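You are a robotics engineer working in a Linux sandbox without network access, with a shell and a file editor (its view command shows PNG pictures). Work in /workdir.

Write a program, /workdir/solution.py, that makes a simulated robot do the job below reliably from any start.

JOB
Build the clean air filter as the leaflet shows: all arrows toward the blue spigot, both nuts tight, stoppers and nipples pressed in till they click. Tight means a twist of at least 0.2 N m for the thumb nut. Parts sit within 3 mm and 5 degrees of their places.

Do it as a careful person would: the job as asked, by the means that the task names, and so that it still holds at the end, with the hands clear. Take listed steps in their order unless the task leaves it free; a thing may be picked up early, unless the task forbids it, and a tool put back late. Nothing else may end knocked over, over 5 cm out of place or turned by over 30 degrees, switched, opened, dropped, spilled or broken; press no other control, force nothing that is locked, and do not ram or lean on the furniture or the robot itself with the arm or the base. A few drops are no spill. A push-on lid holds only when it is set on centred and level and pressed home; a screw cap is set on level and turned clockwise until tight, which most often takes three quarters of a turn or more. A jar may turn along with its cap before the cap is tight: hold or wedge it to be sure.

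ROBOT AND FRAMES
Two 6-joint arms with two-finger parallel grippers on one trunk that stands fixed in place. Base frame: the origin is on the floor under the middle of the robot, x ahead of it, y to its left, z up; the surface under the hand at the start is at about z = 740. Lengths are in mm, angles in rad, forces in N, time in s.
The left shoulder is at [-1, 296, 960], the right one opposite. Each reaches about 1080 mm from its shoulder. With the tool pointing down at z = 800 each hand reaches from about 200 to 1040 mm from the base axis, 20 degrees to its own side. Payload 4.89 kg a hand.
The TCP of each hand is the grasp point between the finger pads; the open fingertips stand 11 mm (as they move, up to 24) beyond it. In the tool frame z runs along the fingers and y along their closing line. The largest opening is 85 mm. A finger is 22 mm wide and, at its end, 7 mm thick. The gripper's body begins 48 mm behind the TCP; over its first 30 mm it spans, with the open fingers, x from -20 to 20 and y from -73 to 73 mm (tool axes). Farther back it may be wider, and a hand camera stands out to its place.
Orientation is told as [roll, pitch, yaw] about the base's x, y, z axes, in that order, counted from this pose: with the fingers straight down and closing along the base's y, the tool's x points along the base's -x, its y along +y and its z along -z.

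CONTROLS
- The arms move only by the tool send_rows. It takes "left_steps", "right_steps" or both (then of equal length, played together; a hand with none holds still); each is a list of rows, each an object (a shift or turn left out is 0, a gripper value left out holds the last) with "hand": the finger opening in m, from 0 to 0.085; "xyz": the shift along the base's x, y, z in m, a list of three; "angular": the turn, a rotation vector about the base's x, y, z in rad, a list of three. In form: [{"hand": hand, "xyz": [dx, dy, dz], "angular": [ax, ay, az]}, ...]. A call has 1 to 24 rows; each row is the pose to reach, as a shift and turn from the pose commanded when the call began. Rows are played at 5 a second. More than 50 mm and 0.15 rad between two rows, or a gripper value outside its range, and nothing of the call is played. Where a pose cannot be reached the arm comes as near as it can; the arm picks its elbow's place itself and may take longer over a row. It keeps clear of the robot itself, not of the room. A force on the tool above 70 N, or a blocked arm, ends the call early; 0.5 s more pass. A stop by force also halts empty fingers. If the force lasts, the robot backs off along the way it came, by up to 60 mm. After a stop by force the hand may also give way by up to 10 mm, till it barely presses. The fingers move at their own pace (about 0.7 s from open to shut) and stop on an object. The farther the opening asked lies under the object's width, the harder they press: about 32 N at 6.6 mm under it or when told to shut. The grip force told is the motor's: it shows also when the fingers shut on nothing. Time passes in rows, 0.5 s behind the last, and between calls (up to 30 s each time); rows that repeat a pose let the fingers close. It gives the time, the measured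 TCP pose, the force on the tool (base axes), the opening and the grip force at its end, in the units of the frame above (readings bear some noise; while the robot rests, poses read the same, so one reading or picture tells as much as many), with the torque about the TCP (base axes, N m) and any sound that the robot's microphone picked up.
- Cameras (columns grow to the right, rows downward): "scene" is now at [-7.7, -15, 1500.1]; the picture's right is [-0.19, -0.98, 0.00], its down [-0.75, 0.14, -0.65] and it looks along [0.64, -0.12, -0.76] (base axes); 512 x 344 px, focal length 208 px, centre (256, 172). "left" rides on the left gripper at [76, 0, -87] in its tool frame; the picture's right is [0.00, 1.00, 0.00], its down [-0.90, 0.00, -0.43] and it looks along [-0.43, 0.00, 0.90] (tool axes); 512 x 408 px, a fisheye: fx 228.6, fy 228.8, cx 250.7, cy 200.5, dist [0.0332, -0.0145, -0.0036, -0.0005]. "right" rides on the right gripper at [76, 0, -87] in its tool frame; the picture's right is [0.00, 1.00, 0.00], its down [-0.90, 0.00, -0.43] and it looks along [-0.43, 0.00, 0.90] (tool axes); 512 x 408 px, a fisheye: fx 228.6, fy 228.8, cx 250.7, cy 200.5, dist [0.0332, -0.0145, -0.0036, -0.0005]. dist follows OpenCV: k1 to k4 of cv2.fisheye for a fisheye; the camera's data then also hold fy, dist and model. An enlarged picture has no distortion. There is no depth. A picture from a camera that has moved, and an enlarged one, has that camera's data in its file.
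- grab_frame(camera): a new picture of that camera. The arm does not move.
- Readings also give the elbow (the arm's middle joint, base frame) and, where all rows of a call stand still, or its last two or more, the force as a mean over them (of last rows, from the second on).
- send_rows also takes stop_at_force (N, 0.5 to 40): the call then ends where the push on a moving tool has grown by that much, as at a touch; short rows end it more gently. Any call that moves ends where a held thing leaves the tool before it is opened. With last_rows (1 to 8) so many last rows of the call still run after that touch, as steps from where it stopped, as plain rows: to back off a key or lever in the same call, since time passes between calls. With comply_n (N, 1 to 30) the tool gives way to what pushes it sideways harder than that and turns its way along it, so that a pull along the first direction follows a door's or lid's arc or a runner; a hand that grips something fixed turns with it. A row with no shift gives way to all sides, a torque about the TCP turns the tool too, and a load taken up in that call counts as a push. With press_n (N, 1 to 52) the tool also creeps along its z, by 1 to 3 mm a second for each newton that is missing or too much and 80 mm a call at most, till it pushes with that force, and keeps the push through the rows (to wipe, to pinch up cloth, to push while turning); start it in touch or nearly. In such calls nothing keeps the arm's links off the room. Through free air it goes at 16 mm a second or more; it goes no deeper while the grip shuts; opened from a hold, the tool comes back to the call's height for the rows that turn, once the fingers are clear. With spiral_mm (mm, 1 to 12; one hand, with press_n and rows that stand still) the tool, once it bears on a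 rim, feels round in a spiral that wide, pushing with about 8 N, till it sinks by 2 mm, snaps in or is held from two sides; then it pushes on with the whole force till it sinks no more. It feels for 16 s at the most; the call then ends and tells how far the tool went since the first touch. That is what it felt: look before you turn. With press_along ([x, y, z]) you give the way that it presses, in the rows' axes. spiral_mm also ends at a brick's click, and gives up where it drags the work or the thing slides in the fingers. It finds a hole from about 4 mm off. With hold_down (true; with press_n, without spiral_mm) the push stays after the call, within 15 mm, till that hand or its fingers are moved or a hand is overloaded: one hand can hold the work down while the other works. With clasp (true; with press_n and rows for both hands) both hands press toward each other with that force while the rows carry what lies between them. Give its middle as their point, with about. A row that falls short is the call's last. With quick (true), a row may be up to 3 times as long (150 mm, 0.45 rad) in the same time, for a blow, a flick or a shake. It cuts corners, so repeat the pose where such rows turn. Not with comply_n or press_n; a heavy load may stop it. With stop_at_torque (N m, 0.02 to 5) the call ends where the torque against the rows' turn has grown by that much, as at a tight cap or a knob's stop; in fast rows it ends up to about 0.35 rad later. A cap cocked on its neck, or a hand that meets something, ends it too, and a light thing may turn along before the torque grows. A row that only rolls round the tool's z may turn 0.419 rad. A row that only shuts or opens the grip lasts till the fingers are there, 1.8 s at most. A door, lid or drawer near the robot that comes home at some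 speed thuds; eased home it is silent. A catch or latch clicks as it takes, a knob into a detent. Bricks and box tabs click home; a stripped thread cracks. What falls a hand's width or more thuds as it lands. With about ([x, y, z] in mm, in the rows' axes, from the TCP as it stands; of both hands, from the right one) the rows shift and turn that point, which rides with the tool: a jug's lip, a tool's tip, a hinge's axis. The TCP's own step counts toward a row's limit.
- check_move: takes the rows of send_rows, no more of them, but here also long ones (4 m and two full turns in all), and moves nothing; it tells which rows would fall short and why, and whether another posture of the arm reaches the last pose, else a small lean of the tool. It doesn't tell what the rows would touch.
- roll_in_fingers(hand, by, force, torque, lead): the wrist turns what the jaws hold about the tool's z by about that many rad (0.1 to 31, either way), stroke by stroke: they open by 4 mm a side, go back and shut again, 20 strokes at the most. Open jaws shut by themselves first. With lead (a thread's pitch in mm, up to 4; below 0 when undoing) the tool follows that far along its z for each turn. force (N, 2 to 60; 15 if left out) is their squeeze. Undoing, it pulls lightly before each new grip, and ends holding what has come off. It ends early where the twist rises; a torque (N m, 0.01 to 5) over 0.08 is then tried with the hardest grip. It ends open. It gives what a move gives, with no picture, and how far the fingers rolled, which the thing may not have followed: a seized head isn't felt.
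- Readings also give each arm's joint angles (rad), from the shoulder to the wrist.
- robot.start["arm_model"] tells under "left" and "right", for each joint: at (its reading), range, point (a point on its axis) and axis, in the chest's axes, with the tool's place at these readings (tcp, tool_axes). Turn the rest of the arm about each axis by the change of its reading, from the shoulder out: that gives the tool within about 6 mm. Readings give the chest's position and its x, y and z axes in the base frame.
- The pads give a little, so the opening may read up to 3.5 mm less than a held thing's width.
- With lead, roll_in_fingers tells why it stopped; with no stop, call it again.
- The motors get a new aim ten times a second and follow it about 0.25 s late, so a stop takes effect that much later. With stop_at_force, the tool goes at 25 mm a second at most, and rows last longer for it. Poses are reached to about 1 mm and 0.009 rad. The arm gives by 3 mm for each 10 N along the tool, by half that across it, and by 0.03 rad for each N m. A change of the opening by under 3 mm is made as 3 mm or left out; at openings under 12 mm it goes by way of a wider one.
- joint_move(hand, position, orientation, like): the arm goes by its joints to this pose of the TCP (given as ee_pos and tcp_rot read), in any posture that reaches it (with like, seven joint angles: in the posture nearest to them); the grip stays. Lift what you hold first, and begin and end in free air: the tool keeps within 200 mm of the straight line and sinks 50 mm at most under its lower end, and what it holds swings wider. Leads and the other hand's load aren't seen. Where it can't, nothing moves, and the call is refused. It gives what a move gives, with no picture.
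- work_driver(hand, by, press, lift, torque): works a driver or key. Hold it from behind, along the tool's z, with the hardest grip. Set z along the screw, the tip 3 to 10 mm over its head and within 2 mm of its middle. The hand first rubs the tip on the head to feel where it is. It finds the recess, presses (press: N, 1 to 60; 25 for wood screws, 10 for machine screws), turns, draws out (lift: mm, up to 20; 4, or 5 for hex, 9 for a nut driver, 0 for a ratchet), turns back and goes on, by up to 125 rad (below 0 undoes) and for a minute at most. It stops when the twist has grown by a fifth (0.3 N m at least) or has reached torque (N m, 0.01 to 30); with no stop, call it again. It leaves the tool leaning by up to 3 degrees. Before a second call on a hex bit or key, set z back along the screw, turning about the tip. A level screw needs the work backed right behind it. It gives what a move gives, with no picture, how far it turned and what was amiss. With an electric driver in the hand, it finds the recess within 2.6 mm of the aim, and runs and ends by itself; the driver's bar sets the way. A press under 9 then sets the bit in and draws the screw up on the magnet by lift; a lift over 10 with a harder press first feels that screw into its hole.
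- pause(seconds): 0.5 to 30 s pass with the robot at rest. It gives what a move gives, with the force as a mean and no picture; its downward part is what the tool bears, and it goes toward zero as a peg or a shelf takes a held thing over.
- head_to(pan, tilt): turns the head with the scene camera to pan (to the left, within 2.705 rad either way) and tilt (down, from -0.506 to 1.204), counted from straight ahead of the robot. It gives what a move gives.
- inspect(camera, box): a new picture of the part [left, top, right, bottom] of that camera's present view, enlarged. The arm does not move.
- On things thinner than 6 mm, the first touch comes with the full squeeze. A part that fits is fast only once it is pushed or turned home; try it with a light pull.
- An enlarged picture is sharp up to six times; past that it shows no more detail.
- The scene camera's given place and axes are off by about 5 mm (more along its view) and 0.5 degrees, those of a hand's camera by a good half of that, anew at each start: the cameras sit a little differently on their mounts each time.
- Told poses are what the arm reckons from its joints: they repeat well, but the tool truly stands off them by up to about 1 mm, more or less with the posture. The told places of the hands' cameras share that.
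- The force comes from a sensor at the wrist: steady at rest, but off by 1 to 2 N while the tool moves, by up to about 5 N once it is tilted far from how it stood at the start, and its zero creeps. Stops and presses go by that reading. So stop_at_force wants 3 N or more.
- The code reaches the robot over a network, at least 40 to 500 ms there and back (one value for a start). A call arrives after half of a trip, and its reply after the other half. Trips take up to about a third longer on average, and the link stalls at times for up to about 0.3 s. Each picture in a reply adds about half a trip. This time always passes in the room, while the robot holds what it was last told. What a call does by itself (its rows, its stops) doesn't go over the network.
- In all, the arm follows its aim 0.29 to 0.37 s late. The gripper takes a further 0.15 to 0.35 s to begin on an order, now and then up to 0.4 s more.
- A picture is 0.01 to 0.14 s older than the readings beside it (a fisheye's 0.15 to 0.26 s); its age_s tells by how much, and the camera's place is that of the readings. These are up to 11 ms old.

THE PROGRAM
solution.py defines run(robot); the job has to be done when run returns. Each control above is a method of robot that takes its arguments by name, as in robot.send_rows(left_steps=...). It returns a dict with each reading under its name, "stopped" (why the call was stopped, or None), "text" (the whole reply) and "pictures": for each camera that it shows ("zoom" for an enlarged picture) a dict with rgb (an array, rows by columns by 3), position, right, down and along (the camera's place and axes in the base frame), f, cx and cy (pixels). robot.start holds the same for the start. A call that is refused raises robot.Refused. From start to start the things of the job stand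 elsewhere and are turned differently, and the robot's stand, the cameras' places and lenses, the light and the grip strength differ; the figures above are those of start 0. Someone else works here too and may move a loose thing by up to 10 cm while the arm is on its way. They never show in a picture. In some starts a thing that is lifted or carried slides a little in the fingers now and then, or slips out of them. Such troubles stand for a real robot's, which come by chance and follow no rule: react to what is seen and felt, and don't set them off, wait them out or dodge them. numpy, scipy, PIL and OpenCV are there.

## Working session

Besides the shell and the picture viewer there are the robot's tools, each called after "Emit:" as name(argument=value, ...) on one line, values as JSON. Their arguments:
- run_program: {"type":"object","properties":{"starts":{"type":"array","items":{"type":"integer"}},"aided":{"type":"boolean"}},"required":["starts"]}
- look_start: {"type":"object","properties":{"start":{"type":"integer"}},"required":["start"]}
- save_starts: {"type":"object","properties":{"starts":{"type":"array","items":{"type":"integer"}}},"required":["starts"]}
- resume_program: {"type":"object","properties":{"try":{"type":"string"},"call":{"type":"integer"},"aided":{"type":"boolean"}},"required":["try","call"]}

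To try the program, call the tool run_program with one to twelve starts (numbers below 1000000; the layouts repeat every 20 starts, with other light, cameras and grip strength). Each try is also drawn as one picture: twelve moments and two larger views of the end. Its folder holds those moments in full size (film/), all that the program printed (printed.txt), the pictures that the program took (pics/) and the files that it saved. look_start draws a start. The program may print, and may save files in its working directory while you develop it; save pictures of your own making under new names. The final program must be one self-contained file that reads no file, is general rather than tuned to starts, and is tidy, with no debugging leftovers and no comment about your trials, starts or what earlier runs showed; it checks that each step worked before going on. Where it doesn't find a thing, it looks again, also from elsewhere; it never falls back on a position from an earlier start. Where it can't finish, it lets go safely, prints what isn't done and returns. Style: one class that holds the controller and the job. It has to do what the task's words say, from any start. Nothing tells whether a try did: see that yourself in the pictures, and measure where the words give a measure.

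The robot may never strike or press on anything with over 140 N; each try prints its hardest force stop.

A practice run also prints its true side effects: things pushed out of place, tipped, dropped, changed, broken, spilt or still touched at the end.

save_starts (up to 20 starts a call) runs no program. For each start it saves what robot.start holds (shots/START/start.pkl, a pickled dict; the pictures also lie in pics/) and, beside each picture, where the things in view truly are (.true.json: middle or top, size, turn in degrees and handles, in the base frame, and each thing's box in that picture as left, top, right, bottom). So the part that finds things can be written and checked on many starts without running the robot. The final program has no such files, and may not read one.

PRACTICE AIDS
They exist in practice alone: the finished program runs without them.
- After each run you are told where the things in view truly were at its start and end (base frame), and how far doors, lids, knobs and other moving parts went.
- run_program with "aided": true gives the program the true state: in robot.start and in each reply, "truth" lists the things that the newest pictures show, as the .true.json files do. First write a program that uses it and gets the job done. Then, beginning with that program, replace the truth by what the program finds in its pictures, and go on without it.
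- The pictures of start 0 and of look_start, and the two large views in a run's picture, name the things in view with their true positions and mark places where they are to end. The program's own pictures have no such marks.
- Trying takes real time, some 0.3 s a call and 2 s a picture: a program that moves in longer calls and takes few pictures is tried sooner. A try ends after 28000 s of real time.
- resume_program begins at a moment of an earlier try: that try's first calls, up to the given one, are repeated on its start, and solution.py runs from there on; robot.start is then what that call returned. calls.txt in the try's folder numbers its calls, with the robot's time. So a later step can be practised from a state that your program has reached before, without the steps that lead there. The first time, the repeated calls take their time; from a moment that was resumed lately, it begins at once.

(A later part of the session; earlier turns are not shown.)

Emit:
run_program(starts=[712,713,714,715,717,719,700,702,704,707,709,711], aided=true)

```text
start 712: the program ran to its end; ended at 1362 s after 489 calls; force stops 0; side effects: none; picture: runs/018_start712/film.png
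truly, at the start (base frame, mm): filter housing middle [600.0, -180.0, 783.0], turned -90.0 degrees; mesh guard middle [618.0, -610.0, 770.0], turned -156.0 degrees; coarse cartridge middle [576.0, 249.0, 770.0], turned 3.0 degrees; medium cartridge middle [662.0, -513.0, 770.0], turned -170.0 degrees; fine cartridge middle [710.0, 37.0, 770.0], turned 65.0 degrees; carbon cartridge middle [549.0, -474.0, 770.0], turned -125.0 degrees; absolute cartridge middle [734.0, 104.0, 770.0], turned -14.0 degrees; safety cartridge middle [420.0, -531.0, 770.0], turned -64.0 degrees; flow straightener middle [446.0, 7.0, 770.0], turned -90.0 degrees; housing cover middle [402.0, -262.0, 755.0], turned 88.0 degrees; blanking stopper middle [331.0, -219.0, 748.0], turned -164.0 degrees; blanking stopper middle [530.0, -360.0, 748.0], turned -70.0 degrees; pressure nipple middle [726.0, -452.0, 748.0], turned 66.0 degrees; pressure nipple middle [532.0, -135.0, 748.0], turned 48.0 degrees; blanking stopper middle [471.0, -459.0, 748.0], turned -64.0 degrees; thumb nut middle [707.0, -138.0, 747.0], turned 175.0 degrees
truly, at the end (base frame, mm): filter housing middle [600.0, -180.0, 783.0], turned -90.0 degrees; mesh guard middle [600.0, -47.0, 778.0], turned -90.0 degrees; coarse cartridge middle [599.0, -85.0, 778.0], turned -90.0 degrees; medium cartridge middle [599.0, -123.0, 778.0], turned -90.0 degrees; fine cartridge middle [599.0, -161.0, 778.0], turned -90.0 degrees; carbon cartridge middle [600.0, -199.0, 778.0], turned -90.0 degrees; absolute cartridge middle [600.0, -237.0, 778.0], turned -90.0 degrees; safety cartridge middle [600.0, -275.0, 778.0], turned -90.0 degrees; flow straightener middle [600.0, -313.0, 778.0], turned -90.0 degrees; housing cover middle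 [600.0, -180.0, 824.0], turned -90.0 degrees; blanking stopper middle [600.0, -104.0, 820.0], turned 79.0 degrees; blanking stopper middle [599.0, -66.0, 820.0], turned 162.0 degrees; pressure nipple middle [600.0, -218.0, 828.0], turned -86.0 degrees; pressure nipple middle [601.0, -256.0, 828.0], turned -37.0 degrees; blanking stopper middle [601.0, -294.0, 820.0], turned 109.0 degrees; thumb nut middle [599.0, -3.0, 824.0], turned -122.0 degrees
mesh guard: it is not seen in its place
cover: it slipped out of the fingers
stopper: stopped in row 5 (right hand): the held thing left the tool; the commanded pose is now the measured one
stopper: the held thing left the tool (injected)
blue nipple: the held thing left the tool (injected)
The filter is built.

start 713: the program ran to its end; ended at 1802 s after 633 calls; force stops 0; side effects: none; picture: runs/018_start713/film.png
truly, at the start (base frame, mm): filter housing middle [608.0, -176.0, 783.0], turned -88.0 degrees; mesh guard middle [623.0, -583.0, 770.0], turned -72.0 degrees; coarse cartridge middle [688.0, 84.0, 770.0], turned 51.0 degrees; medium cartridge middle [669.0, -471.0, 770.0], turned 31.0 degrees; fine cartridge middle [512.0, 129.0, 770.0], turned 82.0 degrees; carbon cartridge middle [361.0, -448.0, 770.0], turned 1.0 degrees; absolute cartridge middle [500.0, 15.0, 770.0], turned -49.0 degrees; safety cartridge middle [510.0, -545.0, 770.0], turned -128.0 degrees; flow straightener middle [580.0, 117.0, 770.0], turned -16.0 degrees; housing cover middle [394.0, -202.0, 755.0], turned -88.0 degrees; blanking stopper middle [458.0, -433.0, 748.0], turned -175.0 degrees; blanking stopper middle [434.0, 55.0, 748.0], turned 0.0 degrees; pressure nipple middle [367.0, 61.0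, 748.0], turned -85.0 degrees; pressure nipple middle [538.0, 233.0, 748.0], turned 10.0 degrees; blanking stopper middle [488.0, -320.0, 748.0], turned 12.0 degrees; thumb nut middle [697.0, -69.0, 747.0], turned 53.0 degrees
truly, at the end (base frame, mm): filter housing middle [608.0, -176.0, 783.0], turned -87.0 degrees; mesh guard middle [602.0, -43.0, 778.0], turned -87.0 degrees; coarse cartridge middle [604.0, -81.0, 778.0], turned -87.0 degrees; medium cartridge middle [605.0, -119.0, 778.0], turned -87.0 degrees; fine cartridge middle [607.0, -157.0, 778.0], turned -88.0 degrees; carbon cartridge middle [608.0, -194.0, 778.0], turned -88.0 degrees; absolute cartridge middle [610.0, -233.0, 778.0], turned -88.0 degrees; safety cartridge middle [612.0, -270.0, 778.0], turned -88.0 degrees; flow straightener middle [613.0, -309.0, 778.0], turned -87.0 degrees; housing cover middle [608.0, -176.0, 824.0], turned -88.0 degrees; blanking stopper middle [612.0, -290.0, 820.0], turned 111.0 degrees; blanking stopper middle [603.0, -62.0, 820.0], turned 133.0 degrees; pressure nipple middle [609.0, -214.0, 828.0], turned -105.0 degrees; pressure nipple middle [611.0, -252.0, 828.0], turned -99.0 degrees; blanking stopper middle [604.0, -100.0, 820.0], turned 60.0 degrees; thumb nut middle [600.0, 1.0, 824.0], turned 125.0 degrees
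mesh guard: the held thing left the tool (injected)
cover: the held thing left the tool (injected)
thumb nut: the held thing left the tool (injected)
blue nipple: the held thing left the tool (injected)
The filter is built.

start 714: the program ran to its end; ended at 1654 s after 575 calls; force stops 0; side effects: none; picture: runs/018_start714/film.png
truly, at the start (base frame, mm): filter housing middle [700.0, -80.0, 783.0], turned -90.0 degrees; mesh guard middle [612.0, -315.0, 770.0], turned -46.0 degrees; coarse cartridge middle [556.0, 185.0, 770.0], turned 74.0 degrees; medium cartridge middle [797.0, -294.0, 770.0], turned -174.0 degrees; fine cartridge middle [513.0, 233.0, 770.0], turned -88.0 degrees; carbon cartridge middle [832.0, -529.0, 770.0], turned 31.0 degrees; absolute cartridge middle [606.0, 295.0, 770.0], turned 122.0 degrees; safety cartridge middle [669.0, -391.0, 770.0], turned -139.0 degrees; flow straightener middle [614.0, 230.0, 770.0], turned 92.0 degrees; housing cover middle [500.0, -80.0, 755.0], turned -90.0 degrees; blanking stopper middle [433.0, -225.0, 748.0], turned -24.0 degrees; blanking stopper middle [741.0, 191.0, 748.0], turned 148.0 degrees; pressure nipple middle [465.0, -376.0, 748.0], turned 90.0 degrees; pressure nipple middle [525.0, -315.0, 748.0], turned 18.0 degrees; blanking stopper middle [821.0, -140.0, 748.0], turned -117.0 degrees; thumb nut middle [572.0, 124.0, 747.0], turned 179.0 degrees
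truly, at the end (base frame, mm): filter housing middle [699.0, -80.0, 783.0], turned -90.0 degrees; mesh guard middle [699.0, 53.0, 778.0], turned -90.0 degrees; coarse cartridge middle [700.0, 15.0, 778.0], turned -90.0 degrees; medium cartridge middle [699.0, -23.0, 778.0], turned -90.0 degrees; fine cartridge middle [699.0, -61.0, 778.0], turned -90.0 degrees; carbon cartridge middle [699.0, -99.0, 778.0], turned -90.0 degrees; absolute cartridge middle [700.0, -137.0, 778.0], turned -90.0 degrees; safety cartridge middle [699.0, -175.0, 778.0], turned -90.0 degrees; flow straightener middle [699.0, -213.0, 778.0], turned -90.0 degrees; housing cover middle [700.0, -80.0, 824.0], turned -90.0 degrees; blanking stopper middle [700.0, -194.0, 820.0], turned 49.0 degrees; blanking stopper middle [699.0, 34.0, 820.0], turned 54.0 degrees; pressure nipple middle [700.0, -118.0, 828.0], turned -90.0 degrees; pressure nipple middle [700.0, -156.0, 828.0], turned -118.0 degrees; blanking stopper middle [699.0, -4.0, 820.0], turned -6.0 degrees; thumb nut middle [699.0, 97.0, 824.0], turned 64.0 degrees
mesh guard: the held thing left the tool (injected)
thumb nut: stopped in row 11 (right hand): the held thing left the tool; the commanded pose is now the measured one
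thumb nut: the held thing left the tool (injected)
stopper: the held thing left the tool (injected)
The filter is built.

start 715: the program ran to its end; ended at 2590 s after 766 calls; force stops 0; side effects: none; picture: runs/018_start715/film.png
truly, at the start (base frame, mm): filter housing middle [750.0, -80.0, 783.0], turned -90.0 degrees; mesh guard middle [858.0, -232.0, 770.0], turned 177.0 degrees; coarse cartridge middle [752.0, 386.0, 770.0], turned 62.0 degrees; medium cartridge middle [608.0, -306.0, 770.0], turned -68.0 degrees; fine cartridge middle [788.0, 280.0, 770.0], turned -3.0 degrees; carbon cartridge middle [850.0, -138.0, 770.0], turned 66.0 degrees; absolute cartridge middle [629.0, 64.0, 770.0], turned -71.0 degrees; safety cartridge middle [843.0, -391.0, 770.0], turned -106.0 degrees; flow straightener middle [662.0, 184.0, 770.0], turned 0.0 degrees; housing cover middle [540.0, -62.0, 755.0], turned -90.0 degrees; blanking stopper middle [629.0, -254.0, 748.0], turned 103.0 degrees; blanking stopper middle [677.0, -221.0, 748.0], turned -105.0 degrees; pressure nipple middle [836.0, -41.0, 748.0], turned 137.0 degrees; pressure nipple middle [521.0, 187.0, 748.0], turned 161.0 degrees; blanking stopper middle [853.0, 22.0, 748.0], turned -159.0 degrees; thumb nut middle [563.0, 266.0, 747.0], turned -43.0 degrees
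truly, at the end (base frame, mm): filter housing middle [750.0, -80.0, 783.0], turned -90.0 degrees; mesh guard middle [751.0, 53.0, 778.0], turned -90.0 degrees; medium cartridge middle [751.0, -23.0, 778.0], turned -90.0 degrees; fine cartridge middle [751.0, -61.0, 778.0], turned -90.0 degrees; carbon cartridge middle [751.0, -99.0, 778.0], turned -90.0 degrees; absolute cartridge middle [750.0, -137.0, 778.0], turned -90.0 degrees; safety cartridge middle [750.0, -174.0, 778.0], turned -90.0 degrees; flow straightener middle [751.0, -212.0, 778.0], turned -90.0 degrees; housing cover middle [751.0, -79.0, 824.0], turned -90.0 degrees; blanking stopper middle [750.0, -193.0, 820.0], turned 157.0 degrees; pressure nipple middle [808.0, -175.0, 748.0], turned 178.0 degrees; pressure nipple middle [521.0, 187.0, 748.0], turned 161.0 degrees; blanking stopper middle [751.0, 35.0, 820.0], turned 102.0 degrees; thumb nut middle [750.0, -257.0, 824.0], turned -30.0 degrees
absolute cartridge: the held thing left the tool (injected)
cover: the held thing left the tool (injected)
thumb nut: the held thing left the tool (injected)
thumb nut: another part was taken for it
red nipple: the held thing left the tool (injected)
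red nipple: no way to take it was found
red nipple: no way to take it was found
red nipple: no way to take it was found
red nipple: no way to take it was found
red nipple: no way to take it was found
red nipple: no way to take it was found
red nipple: no way to take it was found
red nipple: no way to take it was found
red nipple: no way to take it was found
red nipple: no way to take it was found
red nipple: no way to take it was found
red nipple: no way to take it was found
red nipple: no way to take it was found
gave up on the red nipple
Not done: red nipple, blue nipple

start 717: the program ran to its end; ended at 1310 s after 478 calls; force stops 0; side effects: none; picture: runs/018_start717/film.png
truly, at the start (base frame, mm): filter housing middle [737.0, -102.0, 783.0], turned -78.0 degrees; mesh guard middle [596.0, -370.0, 770.0], turned -171.0 degrees; coarse cartridge middle [821.0, 241.0, 770.0], turned -52.0 degrees; medium cartridge middle [811.0, -504.0, 770.0], turned 2.0 degrees; fine cartridge middle [697.0, 158.0, 770.0], turned -98.0 degrees; carbon cartridge middle [489.0, -566.0, 770.0], turned -160.0 degrees; absolute cartridge middle [524.0, 259.0, 770.0], turned 132.0 degrees; safety cartridge middle [563.0, -479.0, 770.0], turned 88.0 degrees; flow straightener middle [649.0, 244.0, 770.0], turned -95.0 degrees; housing cover middle [486.0, -135.0, 755.0], turned -78.0 degrees; blanking stopper middle [476.0, 96.0, 748.0], turned -47.0 degrees; blanking stopper middle [587.0, 57.0, 748.0], turned 7.0 degrees; pressure nipple middle [534.0, -374.0, 748.0], turned -68.0 degrees; pressure nipple middle [531.0, 98.0, 748.0], turned 106.0 degrees; blanking stopper middle [677.0, -389.0, 748.0], turned -172.0 degrees; thumb nut middle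 [565.0, 175.0, 747.0], turned -125.0 degrees
truly, at the end (base frame, mm): filter housing middle [737.0, -102.0, 783.0], turned -78.0 degrees; mesh guard middle [709.0, 28.0, 778.0], turned -78.0 degrees; coarse cartridge middle [717.0, -9.0, 778.0], turned -78.0 degrees; medium cartridge middle [725.0, -46.0, 778.0], turned -78.0 degrees; fine cartridge middle [733.0, -84.0, 778.0], turned -78.0 degrees; carbon cartridge middle [741.0, -121.0, 778.0], turned -78.0 degrees; absolute cartridge middle [794.0, 229.0, 767.0], turned 90.0 degrees; safety cartridge middle [563.0, -479.0, 770.0], turned 88.0 degrees; flow straightener middle [649.0, 244.0, 770.0], turned -95.0 degrees; housing cover middle [486.0, -135.0, 755.0], turned -78.0 degrees; blanking stopper middle [476.0, 96.0, 748.0], turned -47.0 degrees; blanking stopper middle [587.0, 57.0, 748.0], turned 7.0 degrees; pressure nipple middle [534.0, -374.0, 748.0], turned -68.0 degrees; pressure nipple middle [531.0, 98.0, 748.0], turned 106.0 degrees; blanking stopper middle [677.0, -389.0, 748.0], turned -172.0 degrees; thumb nut middle [565.0, 175.0, 747.0], turned -125.0 degrees
absolute cartridge: the held thing left the tool (injected)
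gave up on the absolute cartridge
Not done: absolute cartridge, safety cartridge, flow straightener, cover, thumb nut, thumb nut, stopper, stopper, stopper, red nipple, blue nipple

start 719: the program ran to its end; ended at 2643 s after 781 calls; force stops 0; side effects: none; picture: runs/018_start719/film.png
truly, at the start (base frame, mm): filter housing middle [700.0, -80.0, 783.0], turned -90.0 degrees; mesh guard middle [429.0, -154.0, 770.0], turned 19.0 degrees; coarse cartridge middle [742.0, 337.0, 770.0], turned 66.0 degrees; medium cartridge middle [841.0, -462.0, 770.0], turned 156.0 degrees; fine cartridge middle [651.0, 257.0, 770.0], turned 77.0 degrees; carbon cartridge middle [563.0, -470.0, 770.0], turned 125.0 degrees; absolute cartridge middle [574.0, 311.0, 770.0], turned -132.0 degrees; safety cartridge middle [467.0, -432.0, 770.0], turned -90.0 degrees; flow straightener middle [534.0, 236.0, 770.0], turned -6.0 degrees; housing cover middle [504.0, -163.0, 755.0], turned 90.0 degrees; blanking stopper middle [825.0, -186.0, 748.0], turned -1.0 degrees; blanking stopper middle [802.0, -226.0, 748.0], turned 116.0 degrees; pressure nipple middle [600.0, -329.0, 748.0], turned 85.0 degrees; pressure nipple middle [791.0, -107.0, 748.0], turned -100.0 degrees; blanking stopper middle [612.0, 65.0, 748.0], turned 88.0 degrees; thumb nut middle [546.0, 156.0, 747.0], turned 64.0 degrees
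truly, at the end (base frame, mm): filter housing middle [701.0, -80.0, 783.0], turned -90.0 degrees; mesh guard middle [701.0, 53.0, 778.0], turned -90.0 degrees; coarse cartridge middle [701.0, 15.0, 778.0], turned -90.0 degrees; medium cartridge middle [700.0, -23.0, 778.0], turned -90.0 degrees; fine cartridge middle [701.0, -61.0, 778.0], turned -90.0 degrees; carbon cartridge middle [701.0, -99.0, 778.0], turned -90.0 degrees; absolute cartridge middle [700.0, -137.0, 778.0], turned -90.0 degrees; safety cartridge middle [701.0, -175.0, 778.0], turned -90.0 degrees; flow straightener middle [700.0, -213.0, 778.0], turned -90.0 degrees; housing cover middle [702.0, -80.0, 824.0], turned -90.0 degrees; blanking stopper middle [702.0, 34.0, 820.0], turned 144.0 degrees; blanking stopper middle [702.0, -4.0, 820.0], turned -61.0 degrees; pressure nipple middle [992.0, -592.0, 744.0], turned -86.0 degrees; pressure nipple middle [791.0, -107.0, 748.0], turned -100.0 degrees; blanking stopper middle [702.0, -194.0, 820.0], turned 67.0 degrees; thumb nut middle [701.0, 97.0, 824.0], turned 114.0 degrees
cover: the held thing left the tool (injected)
stopper: the held thing left the tool (injected)
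stopper: it is no longer where it was
the red nipple was not found
Not done: red nipple, blue nipple

start 700: the program ran to its end; ended at 2224 s after 646 calls; force stops 0; side effects: fb red on the floor; picture: runs/018_start700/film.png
truly, at the start (base frame, mm): filter housing middle [715.0, -126.0, 783.0], turned -90.0 degrees; mesh guard middle [809.0, -261.0, 770.0], turned -28.0 degrees; coarse cartridge middle [790.0, 159.0, 770.0], turned 138.0 degrees; medium cartridge middle [588.0, -523.0, 770.0], turned 95.0 degrees; fine cartridge middle [784.0, 252.0, 770.0], turned -85.0 degrees; carbon cartridge middle [615.0, -404.0, 770.0], turned -173.0 degrees; absolute cartridge middle [513.0, 101.0, 770.0], turned -88.0 degrees; safety cartridge middle [674.0, -450.0, 770.0], turned 40.0 degrees; flow straightener middle [629.0, 106.0, 770.0], turned -12.0 degrees; housing cover middle [514.0, -121.0, 755.0], turned -92.0 degrees; blanking stopper middle [487.0, -370.0, 748.0], turned -51.0 degrees; blanking stopper middle [874.0, -410.0, 748.0], turned -24.0 degrees; pressure nipple middle [547.0, -402.0, 748.0], turned 82.0 degrees; pressure nipple middle [610.0, 245.0, 748.0], turned 55.0 degrees; blanking stopper middle [504.0, -434.0, 748.0], turned -75.0 degrees; thumb nut middle [434.0, -132.0, 747.0], turned -75.0 degrees
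truly, at the end (base frame, mm): filter housing middle [715.0, -126.0, 783.0], turned -90.0 degrees; mesh guard middle [714.0, 7.0, 778.0], turned -90.0 degrees; coarse cartridge middle [715.0, -31.0, 778.0], turned -90.0 degrees; medium cartridge middle [715.0, -68.0, 778.0], turned -90.0 degrees; fine cartridge middle [715.0, -107.0, 778.0], turned -90.0 degrees; carbon cartridge middle [714.0, -144.0, 778.0], turned -90.0 degrees; absolute cartridge middle [714.0, -183.0, 778.0], turned -90.0 degrees; safety cartridge middle [715.0, -221.0, 778.0], turned -90.0 degrees; flow straightener middle [714.0, -259.0, 778.0], turned -90.0 degrees; housing cover middle [715.0, -125.0, 824.0], turned -90.0 degrees; blanking stopper middle [715.0, -11.0, 820.0], turned 130.0 degrees; blanking stopper middle [715.0, -49.0, 820.0], turned -169.0 degrees; pressure nipple middle [172.0, -510.0, 8.0], turned -54.0 degrees; pressure nipple middle [610.0, 245.0, 748.0], turned 55.0 degrees; blanking stopper middle [715.0, -239.0, 820.0], turned 108.0 degrees; thumb nut middle [715.0, 51.0, 824.0], turned 51.0 degrees
thumb nut: the held thing left the tool (injected)
red nipple: the held thing left the tool (injected)
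the red nipple was not found
Not done: red nipple, blue nipple

start 702: the program ran to its end; ended at 1462 s after 511 calls; force stops 0; side effects: none; picture: runs/018_start702/film.png
truly, at the start (base frame, mm): filter housing middle [700.0, -130.0, 783.0], turned -90.0 degrees; mesh guard middle [577.0, -301.0, 770.0], turned 120.0 degrees; coarse cartridge middle [704.0, 171.0, 770.0], turned -32.0 degrees; medium cartridge middle [498.0, -551.0, 770.0], turned 64.0 degrees; fine cartridge middle [858.0, 191.0, 770.0], turned 133.0 degrees; carbon cartridge middle [565.0, -422.0, 770.0], turned -108.0 degrees; absolute cartridge middle [504.0, 208.0, 770.0], turned -120.0 degrees; safety cartridge middle [714.0, -535.0, 770.0], turned 119.0 degrees; flow straightener middle [801.0, 6.0, 770.0], turned 169.0 degrees; housing cover middle [448.0, -222.0, 755.0], turned -87.0 degrees; blanking stopper middle [523.0, -44.0, 748.0], turned 149.0 degrees; blanking stopper middle [653.0, 124.0, 748.0], turned 4.0 degrees; pressure nipple middle [509.0, 46.0, 748.0], turned -135.0 degrees; pressure nipple middle [611.0, 85.0, 748.0], turned -84.0 degrees; blanking stopper middle [797.0, -239.0, 748.0], turned -135.0 degrees; thumb nut middle [565.0, 126.0, 747.0], turned 65.0 degrees
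truly, at the end (base frame, mm): filter housing middle [700.0, -130.0, 783.0], turned -90.0 degrees; mesh guard middle [699.0, 2.0, 778.0], turned -90.0 degrees; coarse cartridge middle [699.0, -35.0, 778.0], turned -90.0 degrees; medium cartridge middle [700.0, -74.0, 778.0], turned -90.0 degrees; fine cartridge middle [699.0, -112.0, 778.0], turned -90.0 degrees; carbon cartridge middle [700.0, -150.0, 778.0], turned -90.0 degrees; absolute cartridge middle [700.0, -187.0, 778.0], turned -90.0 degrees; safety cartridge middle [700.0, -225.0, 778.0], turned -90.0 degrees; flow straightener middle [700.0, -263.0, 778.0], turned -90.0 degrees; housing cover middle [700.0, -130.0, 824.0], turned -90.0 degrees; blanking stopper middle [700.0, -54.0, 820.0], turned -169.0 degrees; blanking stopper middle [699.0, -16.0, 820.0], turned 131.0 degrees; pressure nipple middle [700.0, -168.0, 828.0], turned -91.0 degrees; pressure nipple middle [700.0, -206.0, 828.0], turned -108.0 degrees; blanking stopper middle [700.0, -244.0, 820.0], turned -174.0 degrees; thumb nut middle [699.0, 47.0, 824.0], turned -51.0 degrees
carbon cartridge: the held thing left the tool (injected)
cover: the held thing left the tool (injected)
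thumb nut: the held thing left the tool (injected)
The filter is built.

start 704: the program ran to its end; ended at 1085 s after 401 calls; force stops 0; side effects: none; picture: runs/018_start704/film.png
truly, at the start (base frame, mm): filter housing middle [750.0, -80.0, 783.0], turned -90.0 degrees; mesh guard middle [626.0, -470.0, 770.0], turned 101.0 degrees; coarse cartridge middle [559.0, 196.0, 770.0], turned 53.0 degrees; medium cartridge middle [700.0, -407.0, 770.0], turned -28.0 degrees; fine cartridge middle [481.0, 72.0, 770.0], turned 118.0 degrees; carbon cartridge middle [692.0, -483.0, 770.0], turned -35.0 degrees; absolute cartridge middle [943.0, 332.0, 770.0], turned 58.0 degrees; safety cartridge middle [856.0, -341.0, 770.0], turned -162.0 degrees; flow straightener middle [839.0, -179.0, 770.0], turned 25.0 degrees; housing cover middle [535.0, -160.0, 755.0], turned 80.0 degrees; blanking stopper middle [693.0, -337.0, 748.0], turned 139.0 degrees; blanking stopper middle [618.0, 181.0, 748.0], turned 125.0 degrees; pressure nipple middle [642.0, -262.0, 748.0], turned 101.0 degrees; pressure nipple middle [731.0, 194.0, 748.0], turned 179.0 degrees; blanking stopper middle [855.0, -233.0, 748.0], turned 18.0 degrees; thumb nut middle [587.0, 318.0, 747.0], turned 57.0 degrees
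truly, at the end (base frame, mm): filter housing middle [750.0, -80.0, 783.0], turned -90.0 degrees; mesh guard middle [850.0, 244.0, 748.0], turned -180.0 degrees; coarse cartridge middle [559.0, 196.0, 770.0], turned 53.0 degrees; medium cartridge middle [700.0, -407.0, 770.0], turned -28.0 degrees; fine cartridge middle [481.0, 72.0, 770.0], turned 118.0 degrees; carbon cartridge middle [692.0, -483.0, 770.0], turned -35.0 degrees; absolute cartridge middle [943.0, 332.0, 770.0], turned 58.0 degrees; safety cartridge middle [856.0, -341.0, 770.0], turned -162.0 degrees; flow straightener middle [839.0, -179.0, 770.0], turned 25.0 degrees; housing cover middle [535.0, -160.0, 755.0], turned 80.0 degrees; blanking stopper middle [618.0, 181.0, 748.0], turned 125.0 degrees; pressure nipple middle [731.0, 194.0, 748.0], turned 179.0 degrees; blanking stopper middle [855.0, -233.0, 748.0], turned 18.0 degrees; thumb nut middle [587.0, 318.0, 747.0], turned 57.0 degrees; thumb nut middle [665.0, 96.0, 747.0], turned -37.0 degrees
mesh guard: the held thing left the tool (injected)
mesh guard: the fingers met something on their way down
mesh guard: the fingers met something on their way down
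mesh guard: the fingers met something on their way down
gave up on the mesh guard
Not done: mesh guard, coarse cartridge, medium cartridge, fine cartridge, carbon cartridge, absolute cartridge, safety cartridge, flow straightener, cover, thumb nut, thumb nut, stopper, stopper, stopper, red nipple, blue nipple

start 707: the program ran to its end; ended at 1316 s after 439 calls; force stops 0; side effects: none; picture: runs/018_start707/film.png
truly, at the start (base frame, mm): filter housing middle [700.0, -80.0, 783.0], turned -90.0 degrees; mesh guard middle [522.0, -398.0, 770.0], turned 81.0 degrees; coarse cartridge middle [545.0, 326.0, 770.0], turned -153.0 degrees; medium cartridge middle [838.0, -322.0, 770.0], turned 97.0 degrees; fine cartridge middle [587.0, 242.0, 770.0], turned -13.0 degrees; carbon cartridge middle [786.0, -201.0, 770.0], turned 79.0 degrees; absolute cartridge middle [504.0, 256.0, 770.0], turned -36.0 degrees; safety cartridge middle [679.0, -400.0, 770.0], turned 75.0 degrees; flow straightener middle [557.0, 121.0, 770.0], turned -107.0 degrees; housing cover middle [461.0, -90.0, 755.0], turned -90.0 degrees; blanking stopper middle [530.0, -132.0, 748.0], turned -91.0 degrees; blanking stopper middle [541.0, 72.0, 748.0], turned -18.0 degrees; pressure nipple middle [633.0, -30.0, 748.0], turned -73.0 degrees; pressure nipple middle [652.0, 239.0, 748.0], turned 156.0 degrees; blanking stopper middle [582.0, -519.0, 748.0], turned -136.0 degrees; thumb nut middle [805.0, 159.0, 747.0], turned -173.0 degrees
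truly, at the end (base frame, mm): filter housing middle [700.0, -80.0, 783.0], turned -90.0 degrees; mesh guard middle [700.0, 53.0, 778.0], turned -90.0 degrees; coarse cartridge middle [700.0, 16.0, 778.0], turned -90.0 degrees; medium cartridge middle [700.0, -23.0, 778.0], turned -90.0 degrees; fine cartridge middle [700.0, -60.0, 778.0], turned -90.0 degrees; carbon cartridge middle [699.0, -99.0, 778.0], turned -90.0 degrees; absolute cartridge middle [699.0, -136.0, 778.0], turned -90.0 degrees; safety cartridge middle [700.0, -174.0, 778.0], turned -90.0 degrees; flow straightener middle [699.0, -213.0, 778.0], turned -90.0 degrees; housing cover middle [700.0, -80.0, 824.0], turned -90.0 degrees; blanking stopper middle [700.0, -4.0, 820.0], turned -71.0 degrees; blanking stopper middle [701.0, 34.0, 820.0], turned 130.0 degrees; pressure nipple middle [700.0, -118.0, 828.0], turned 44.0 degrees; pressure nipple middle [699.0, -156.0, 828.0], turned -108.0 degrees; blanking stopper middle [699.0, -194.0, 820.0], turned 91.0 degrees; thumb nut middle [700.0, 97.0, 824.0], turned 142.0 degrees
thumb nut: the held thing left the tool (injected)
thumb nut: stopped in row 7 (right hand): the held thing left the tool; the commanded pose is now the measured one
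red nipple: the held thing left the tool (injected)
The filter is built.

start 709: the program ran to its end; ended at 3696 s after 1066 calls; force stops 0; side effects: fb plug1 on the floor; picture: runs/018_start709/film.png
truly, at the start (base frame, mm): filter housing middle [696.0, -196.0, 783.0], turned -84.0 degrees; mesh guard middle [735.0, -456.0, 770.0], turned 2.0 degrees; coarse cartridge middle [794.0, -34.0, 770.0], turned -179.0 degrees; medium cartridge middle [592.0, -620.0, 770.0], turned 77.0 degrees; fine cartridge middle [587.0, 56.0, 770.0], turned -47.0 degrees; carbon cartridge middle [662.0, -460.0, 770.0], turned 35.0 degrees; absolute cartridge middle [647.0, 71.0, 770.0], turned 174.0 degrees; safety cartridge middle [573.0, -495.0, 770.0], turned 103.0 degrees; flow straightener middle [620.0, 189.0, 770.0], turned 108.0 degrees; housing cover middle [500.0, -180.0, 755.0], turned -90.0 degrees; blanking stopper middle [435.0, -184.0, 748.0], turned 146.0 degrees; blanking stopper middle [534.0, -448.0, 748.0], turned -21.0 degrees; pressure nipple middle [591.0, -418.0, 748.0], turned 56.0 degrees; pressure nipple middle [573.0, -22.0, 748.0], turned 159.0 degrees; blanking stopper middle [794.0, -456.0, 748.0], turned 89.0 degrees; thumb nut middle [724.0, 79.0, 747.0], turned 131.0 degrees
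truly, at the end (base frame, mm): filter housing middle [696.0, -196.0, 783.0], turned -84.0 degrees; mesh guard middle [683.0, -64.0, 778.0], turned -84.0 degrees; coarse cartridge middle [687.0, -101.0, 778.0], turned -84.0 degrees; medium cartridge middle [690.0, -139.0, 778.0], turned -84.0 degrees; fine cartridge middle [694.0, -177.0, 778.0], turned -84.0 degrees; carbon cartridge middle [698.0, -215.0, 778.0], turned -84.0 degrees; absolute cartridge middle [701.0, -252.0, 778.0], turned -84.0 degrees; safety cartridge middle [706.0, -291.0, 778.0], turned -84.0 degrees; flow straightener middle [709.0, -328.0, 778.0], turned -84.0 degrees; housing cover middle [696.0, -196.0, 824.0], turned -84.0 degrees; blanking stopper middle [684.0, -82.0, 820.0], turned -83.0 degrees; pressure nipple middle [572.0, -473.0, 748.0], turned 143.0 degrees; pressure nipple middle [573.0, -22.0, 748.0], turned 159.0 degrees; blanking stopper middle [675.0, 19.0, 751.0], turned -131.0 degrees; thumb nut middle [678.0, -20.0, 824.0], turned 7.0 degrees; thumb nut middle [714.0, -372.0, 824.0], turned 157.0 degrees
medium cartridge: the held thing left the tool (injected)
cover: the held thing left the tool (injected)
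stopper: it is no longer where it was
stopper: the held thing left the tool (injected)
stopper: the stopper was not found
the stopper was not found
Not done: stopper, stopper, red nipple, blue nipple

start 711: the program ran to its end; ended at 3518 s after 1161 calls; force stops 0; side effects: none; picture: runs/018_start711/film.png
truly, at the start (base frame, mm): filter housing middle [600.0, -180.0, 783.0], turned -90.0 degrees; mesh guard middle [695.0, -474.0, 770.0], turned -143.0 degrees; coarse cartridge middle [591.0, 84.0, 770.0], turned -88.0 degrees; medium cartridge middle [472.0, -472.0, 770.0], turned -178.0 degrees; fine cartridge middle [468.0, 234.0, 770.0], turned -9.0 degrees; carbon cartridge middle [767.0, -616.0, 770.0], turned 136.0 degrees; absolute cartridge middle [783.0, 151.0, 770.0], turned 123.0 degrees; safety cartridge middle [490.0, -394.0, 770.0], turned -126.0 degrees; flow straightener middle [416.0, 146.0, 770.0], turned -139.0 degrees; housing cover middle [392.0, -186.0, 755.0], turned -91.0 degrees; blanking stopper middle [684.0, -225.0, 748.0], turned 132.0 degrees; blanking stopper middle [325.0, -53.0, 748.0], turned 33.0 degrees; pressure nipple middle [684.0, -140.0, 748.0], turned -88.0 degrees; pressure nipple middle [581.0, 165.0, 748.0], turned 157.0 degrees; blanking stopper middle [616.0, -503.0, 748.0], turned -156.0 degrees; thumb nut middle [450.0, 70.0, 747.0], turned 18.0 degrees
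truly, at the end (base frame, mm): filter housing middle [600.0, -180.0, 783.0], turned -90.0 degrees; mesh guard middle [600.0, -47.0, 778.0], turned -90.0 degrees; coarse cartridge middle [600.0, -85.0, 778.0], turned -90.0 degrees; medium cartridge middle [599.0, -123.0, 778.0], turned -90.0 degrees; fine cartridge middle [600.0, -161.0, 778.0], turned -90.0 degrees; carbon cartridge middle [599.0, -199.0, 778.0], turned -90.0 degrees; absolute cartridge middle [599.0, -237.0, 778.0], turned -90.0 degrees; safety cartridge middle [600.0, -275.0, 778.0], turned -90.0 degrees; flow straightener middle [599.0, -313.0, 778.0], turned -90.0 degrees; housing cover middle [600.0, -180.0, 824.0], turned -90.0 degrees; blanking stopper middle [600.0, -104.0, 820.0], turned -60.0 degrees; blanking stopper middle [600.0, -66.0, 820.0], turned 128.0 degrees; pressure nipple middle [600.0, -218.0, 828.0], turned -52.0 degrees; pressure nipple middle [573.0, -69.0, 825.0], turned -86.0 degrees; blanking stopper middle [599.0, -294.0, 820.0], turned 110.0 degrees; thumb nut middle [599.0, -357.0, 824.0], turned -133.0 degrees
flow straightener: the held thing left the tool (injected)
cover: the held thing left the tool (injected)
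thumb nut: the held thing left the tool (injected)
stopper: the held thing left the tool (injected)
stopper: it is no longer where it was
blue nipple: the held thing left the tool (injected)
blue nipple: it does not lie still
blue nipple: it does not lie still
blue nipple: it does not lie still
blue nipple: it does not lie still
blue nipple: it does not lie still
blue nipple: it does not lie still
blue nipple: it does not lie still
blue nipple: it does not lie still
blue nipple: it does not lie still
blue nipple: it does not lie still
blue nipple: it does not lie still
blue nipple: it does not lie still
blue nipple: it does not lie still
gave up on the blue nipple
Not done: blue nipple
```

```bash
cd /workdir && wc -l src/*.py && cat main.py | head -70 && ls runs | tail -15
```

```text
  123 src/10_geom.py
  176 src/20_models.py
  144 src/25_arm.py
  198 src/30_vision.py
  330 src/40_find.py
  193 src/45_grasps.py
  249 src/50_control.py
  394 src/60_job.py
    4 src/90_run.py
 1811 total
DROP={'stopper':(0.25,1),'nipple':(0.3,1),'nut':(0.4,1),'cartridge':(0.1,1),'cover':(0.7,1)}
def run(robot):
    b=Dbg(robot); b.drop=dict(DROP); b.rng=np.random.default_rng(int(robot.start['pictures']['left']['rgb'][200:210,250].sum()))
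    try: b.build()
    except Exception: b.p(_tb.format_exc()); print(_tb.format_exc()[-400:])
    b.p('END t',b.state['time_s'],'fitted',len(b.fitted),'cpu',_time.process_time())
017_start617
017_start618
017_start619
018_start700
018_start702
018_start704
018_start707
018_start709
018_start711
018_start712
018_start713
018_start714
018_start715
018_start717
018_start719
```

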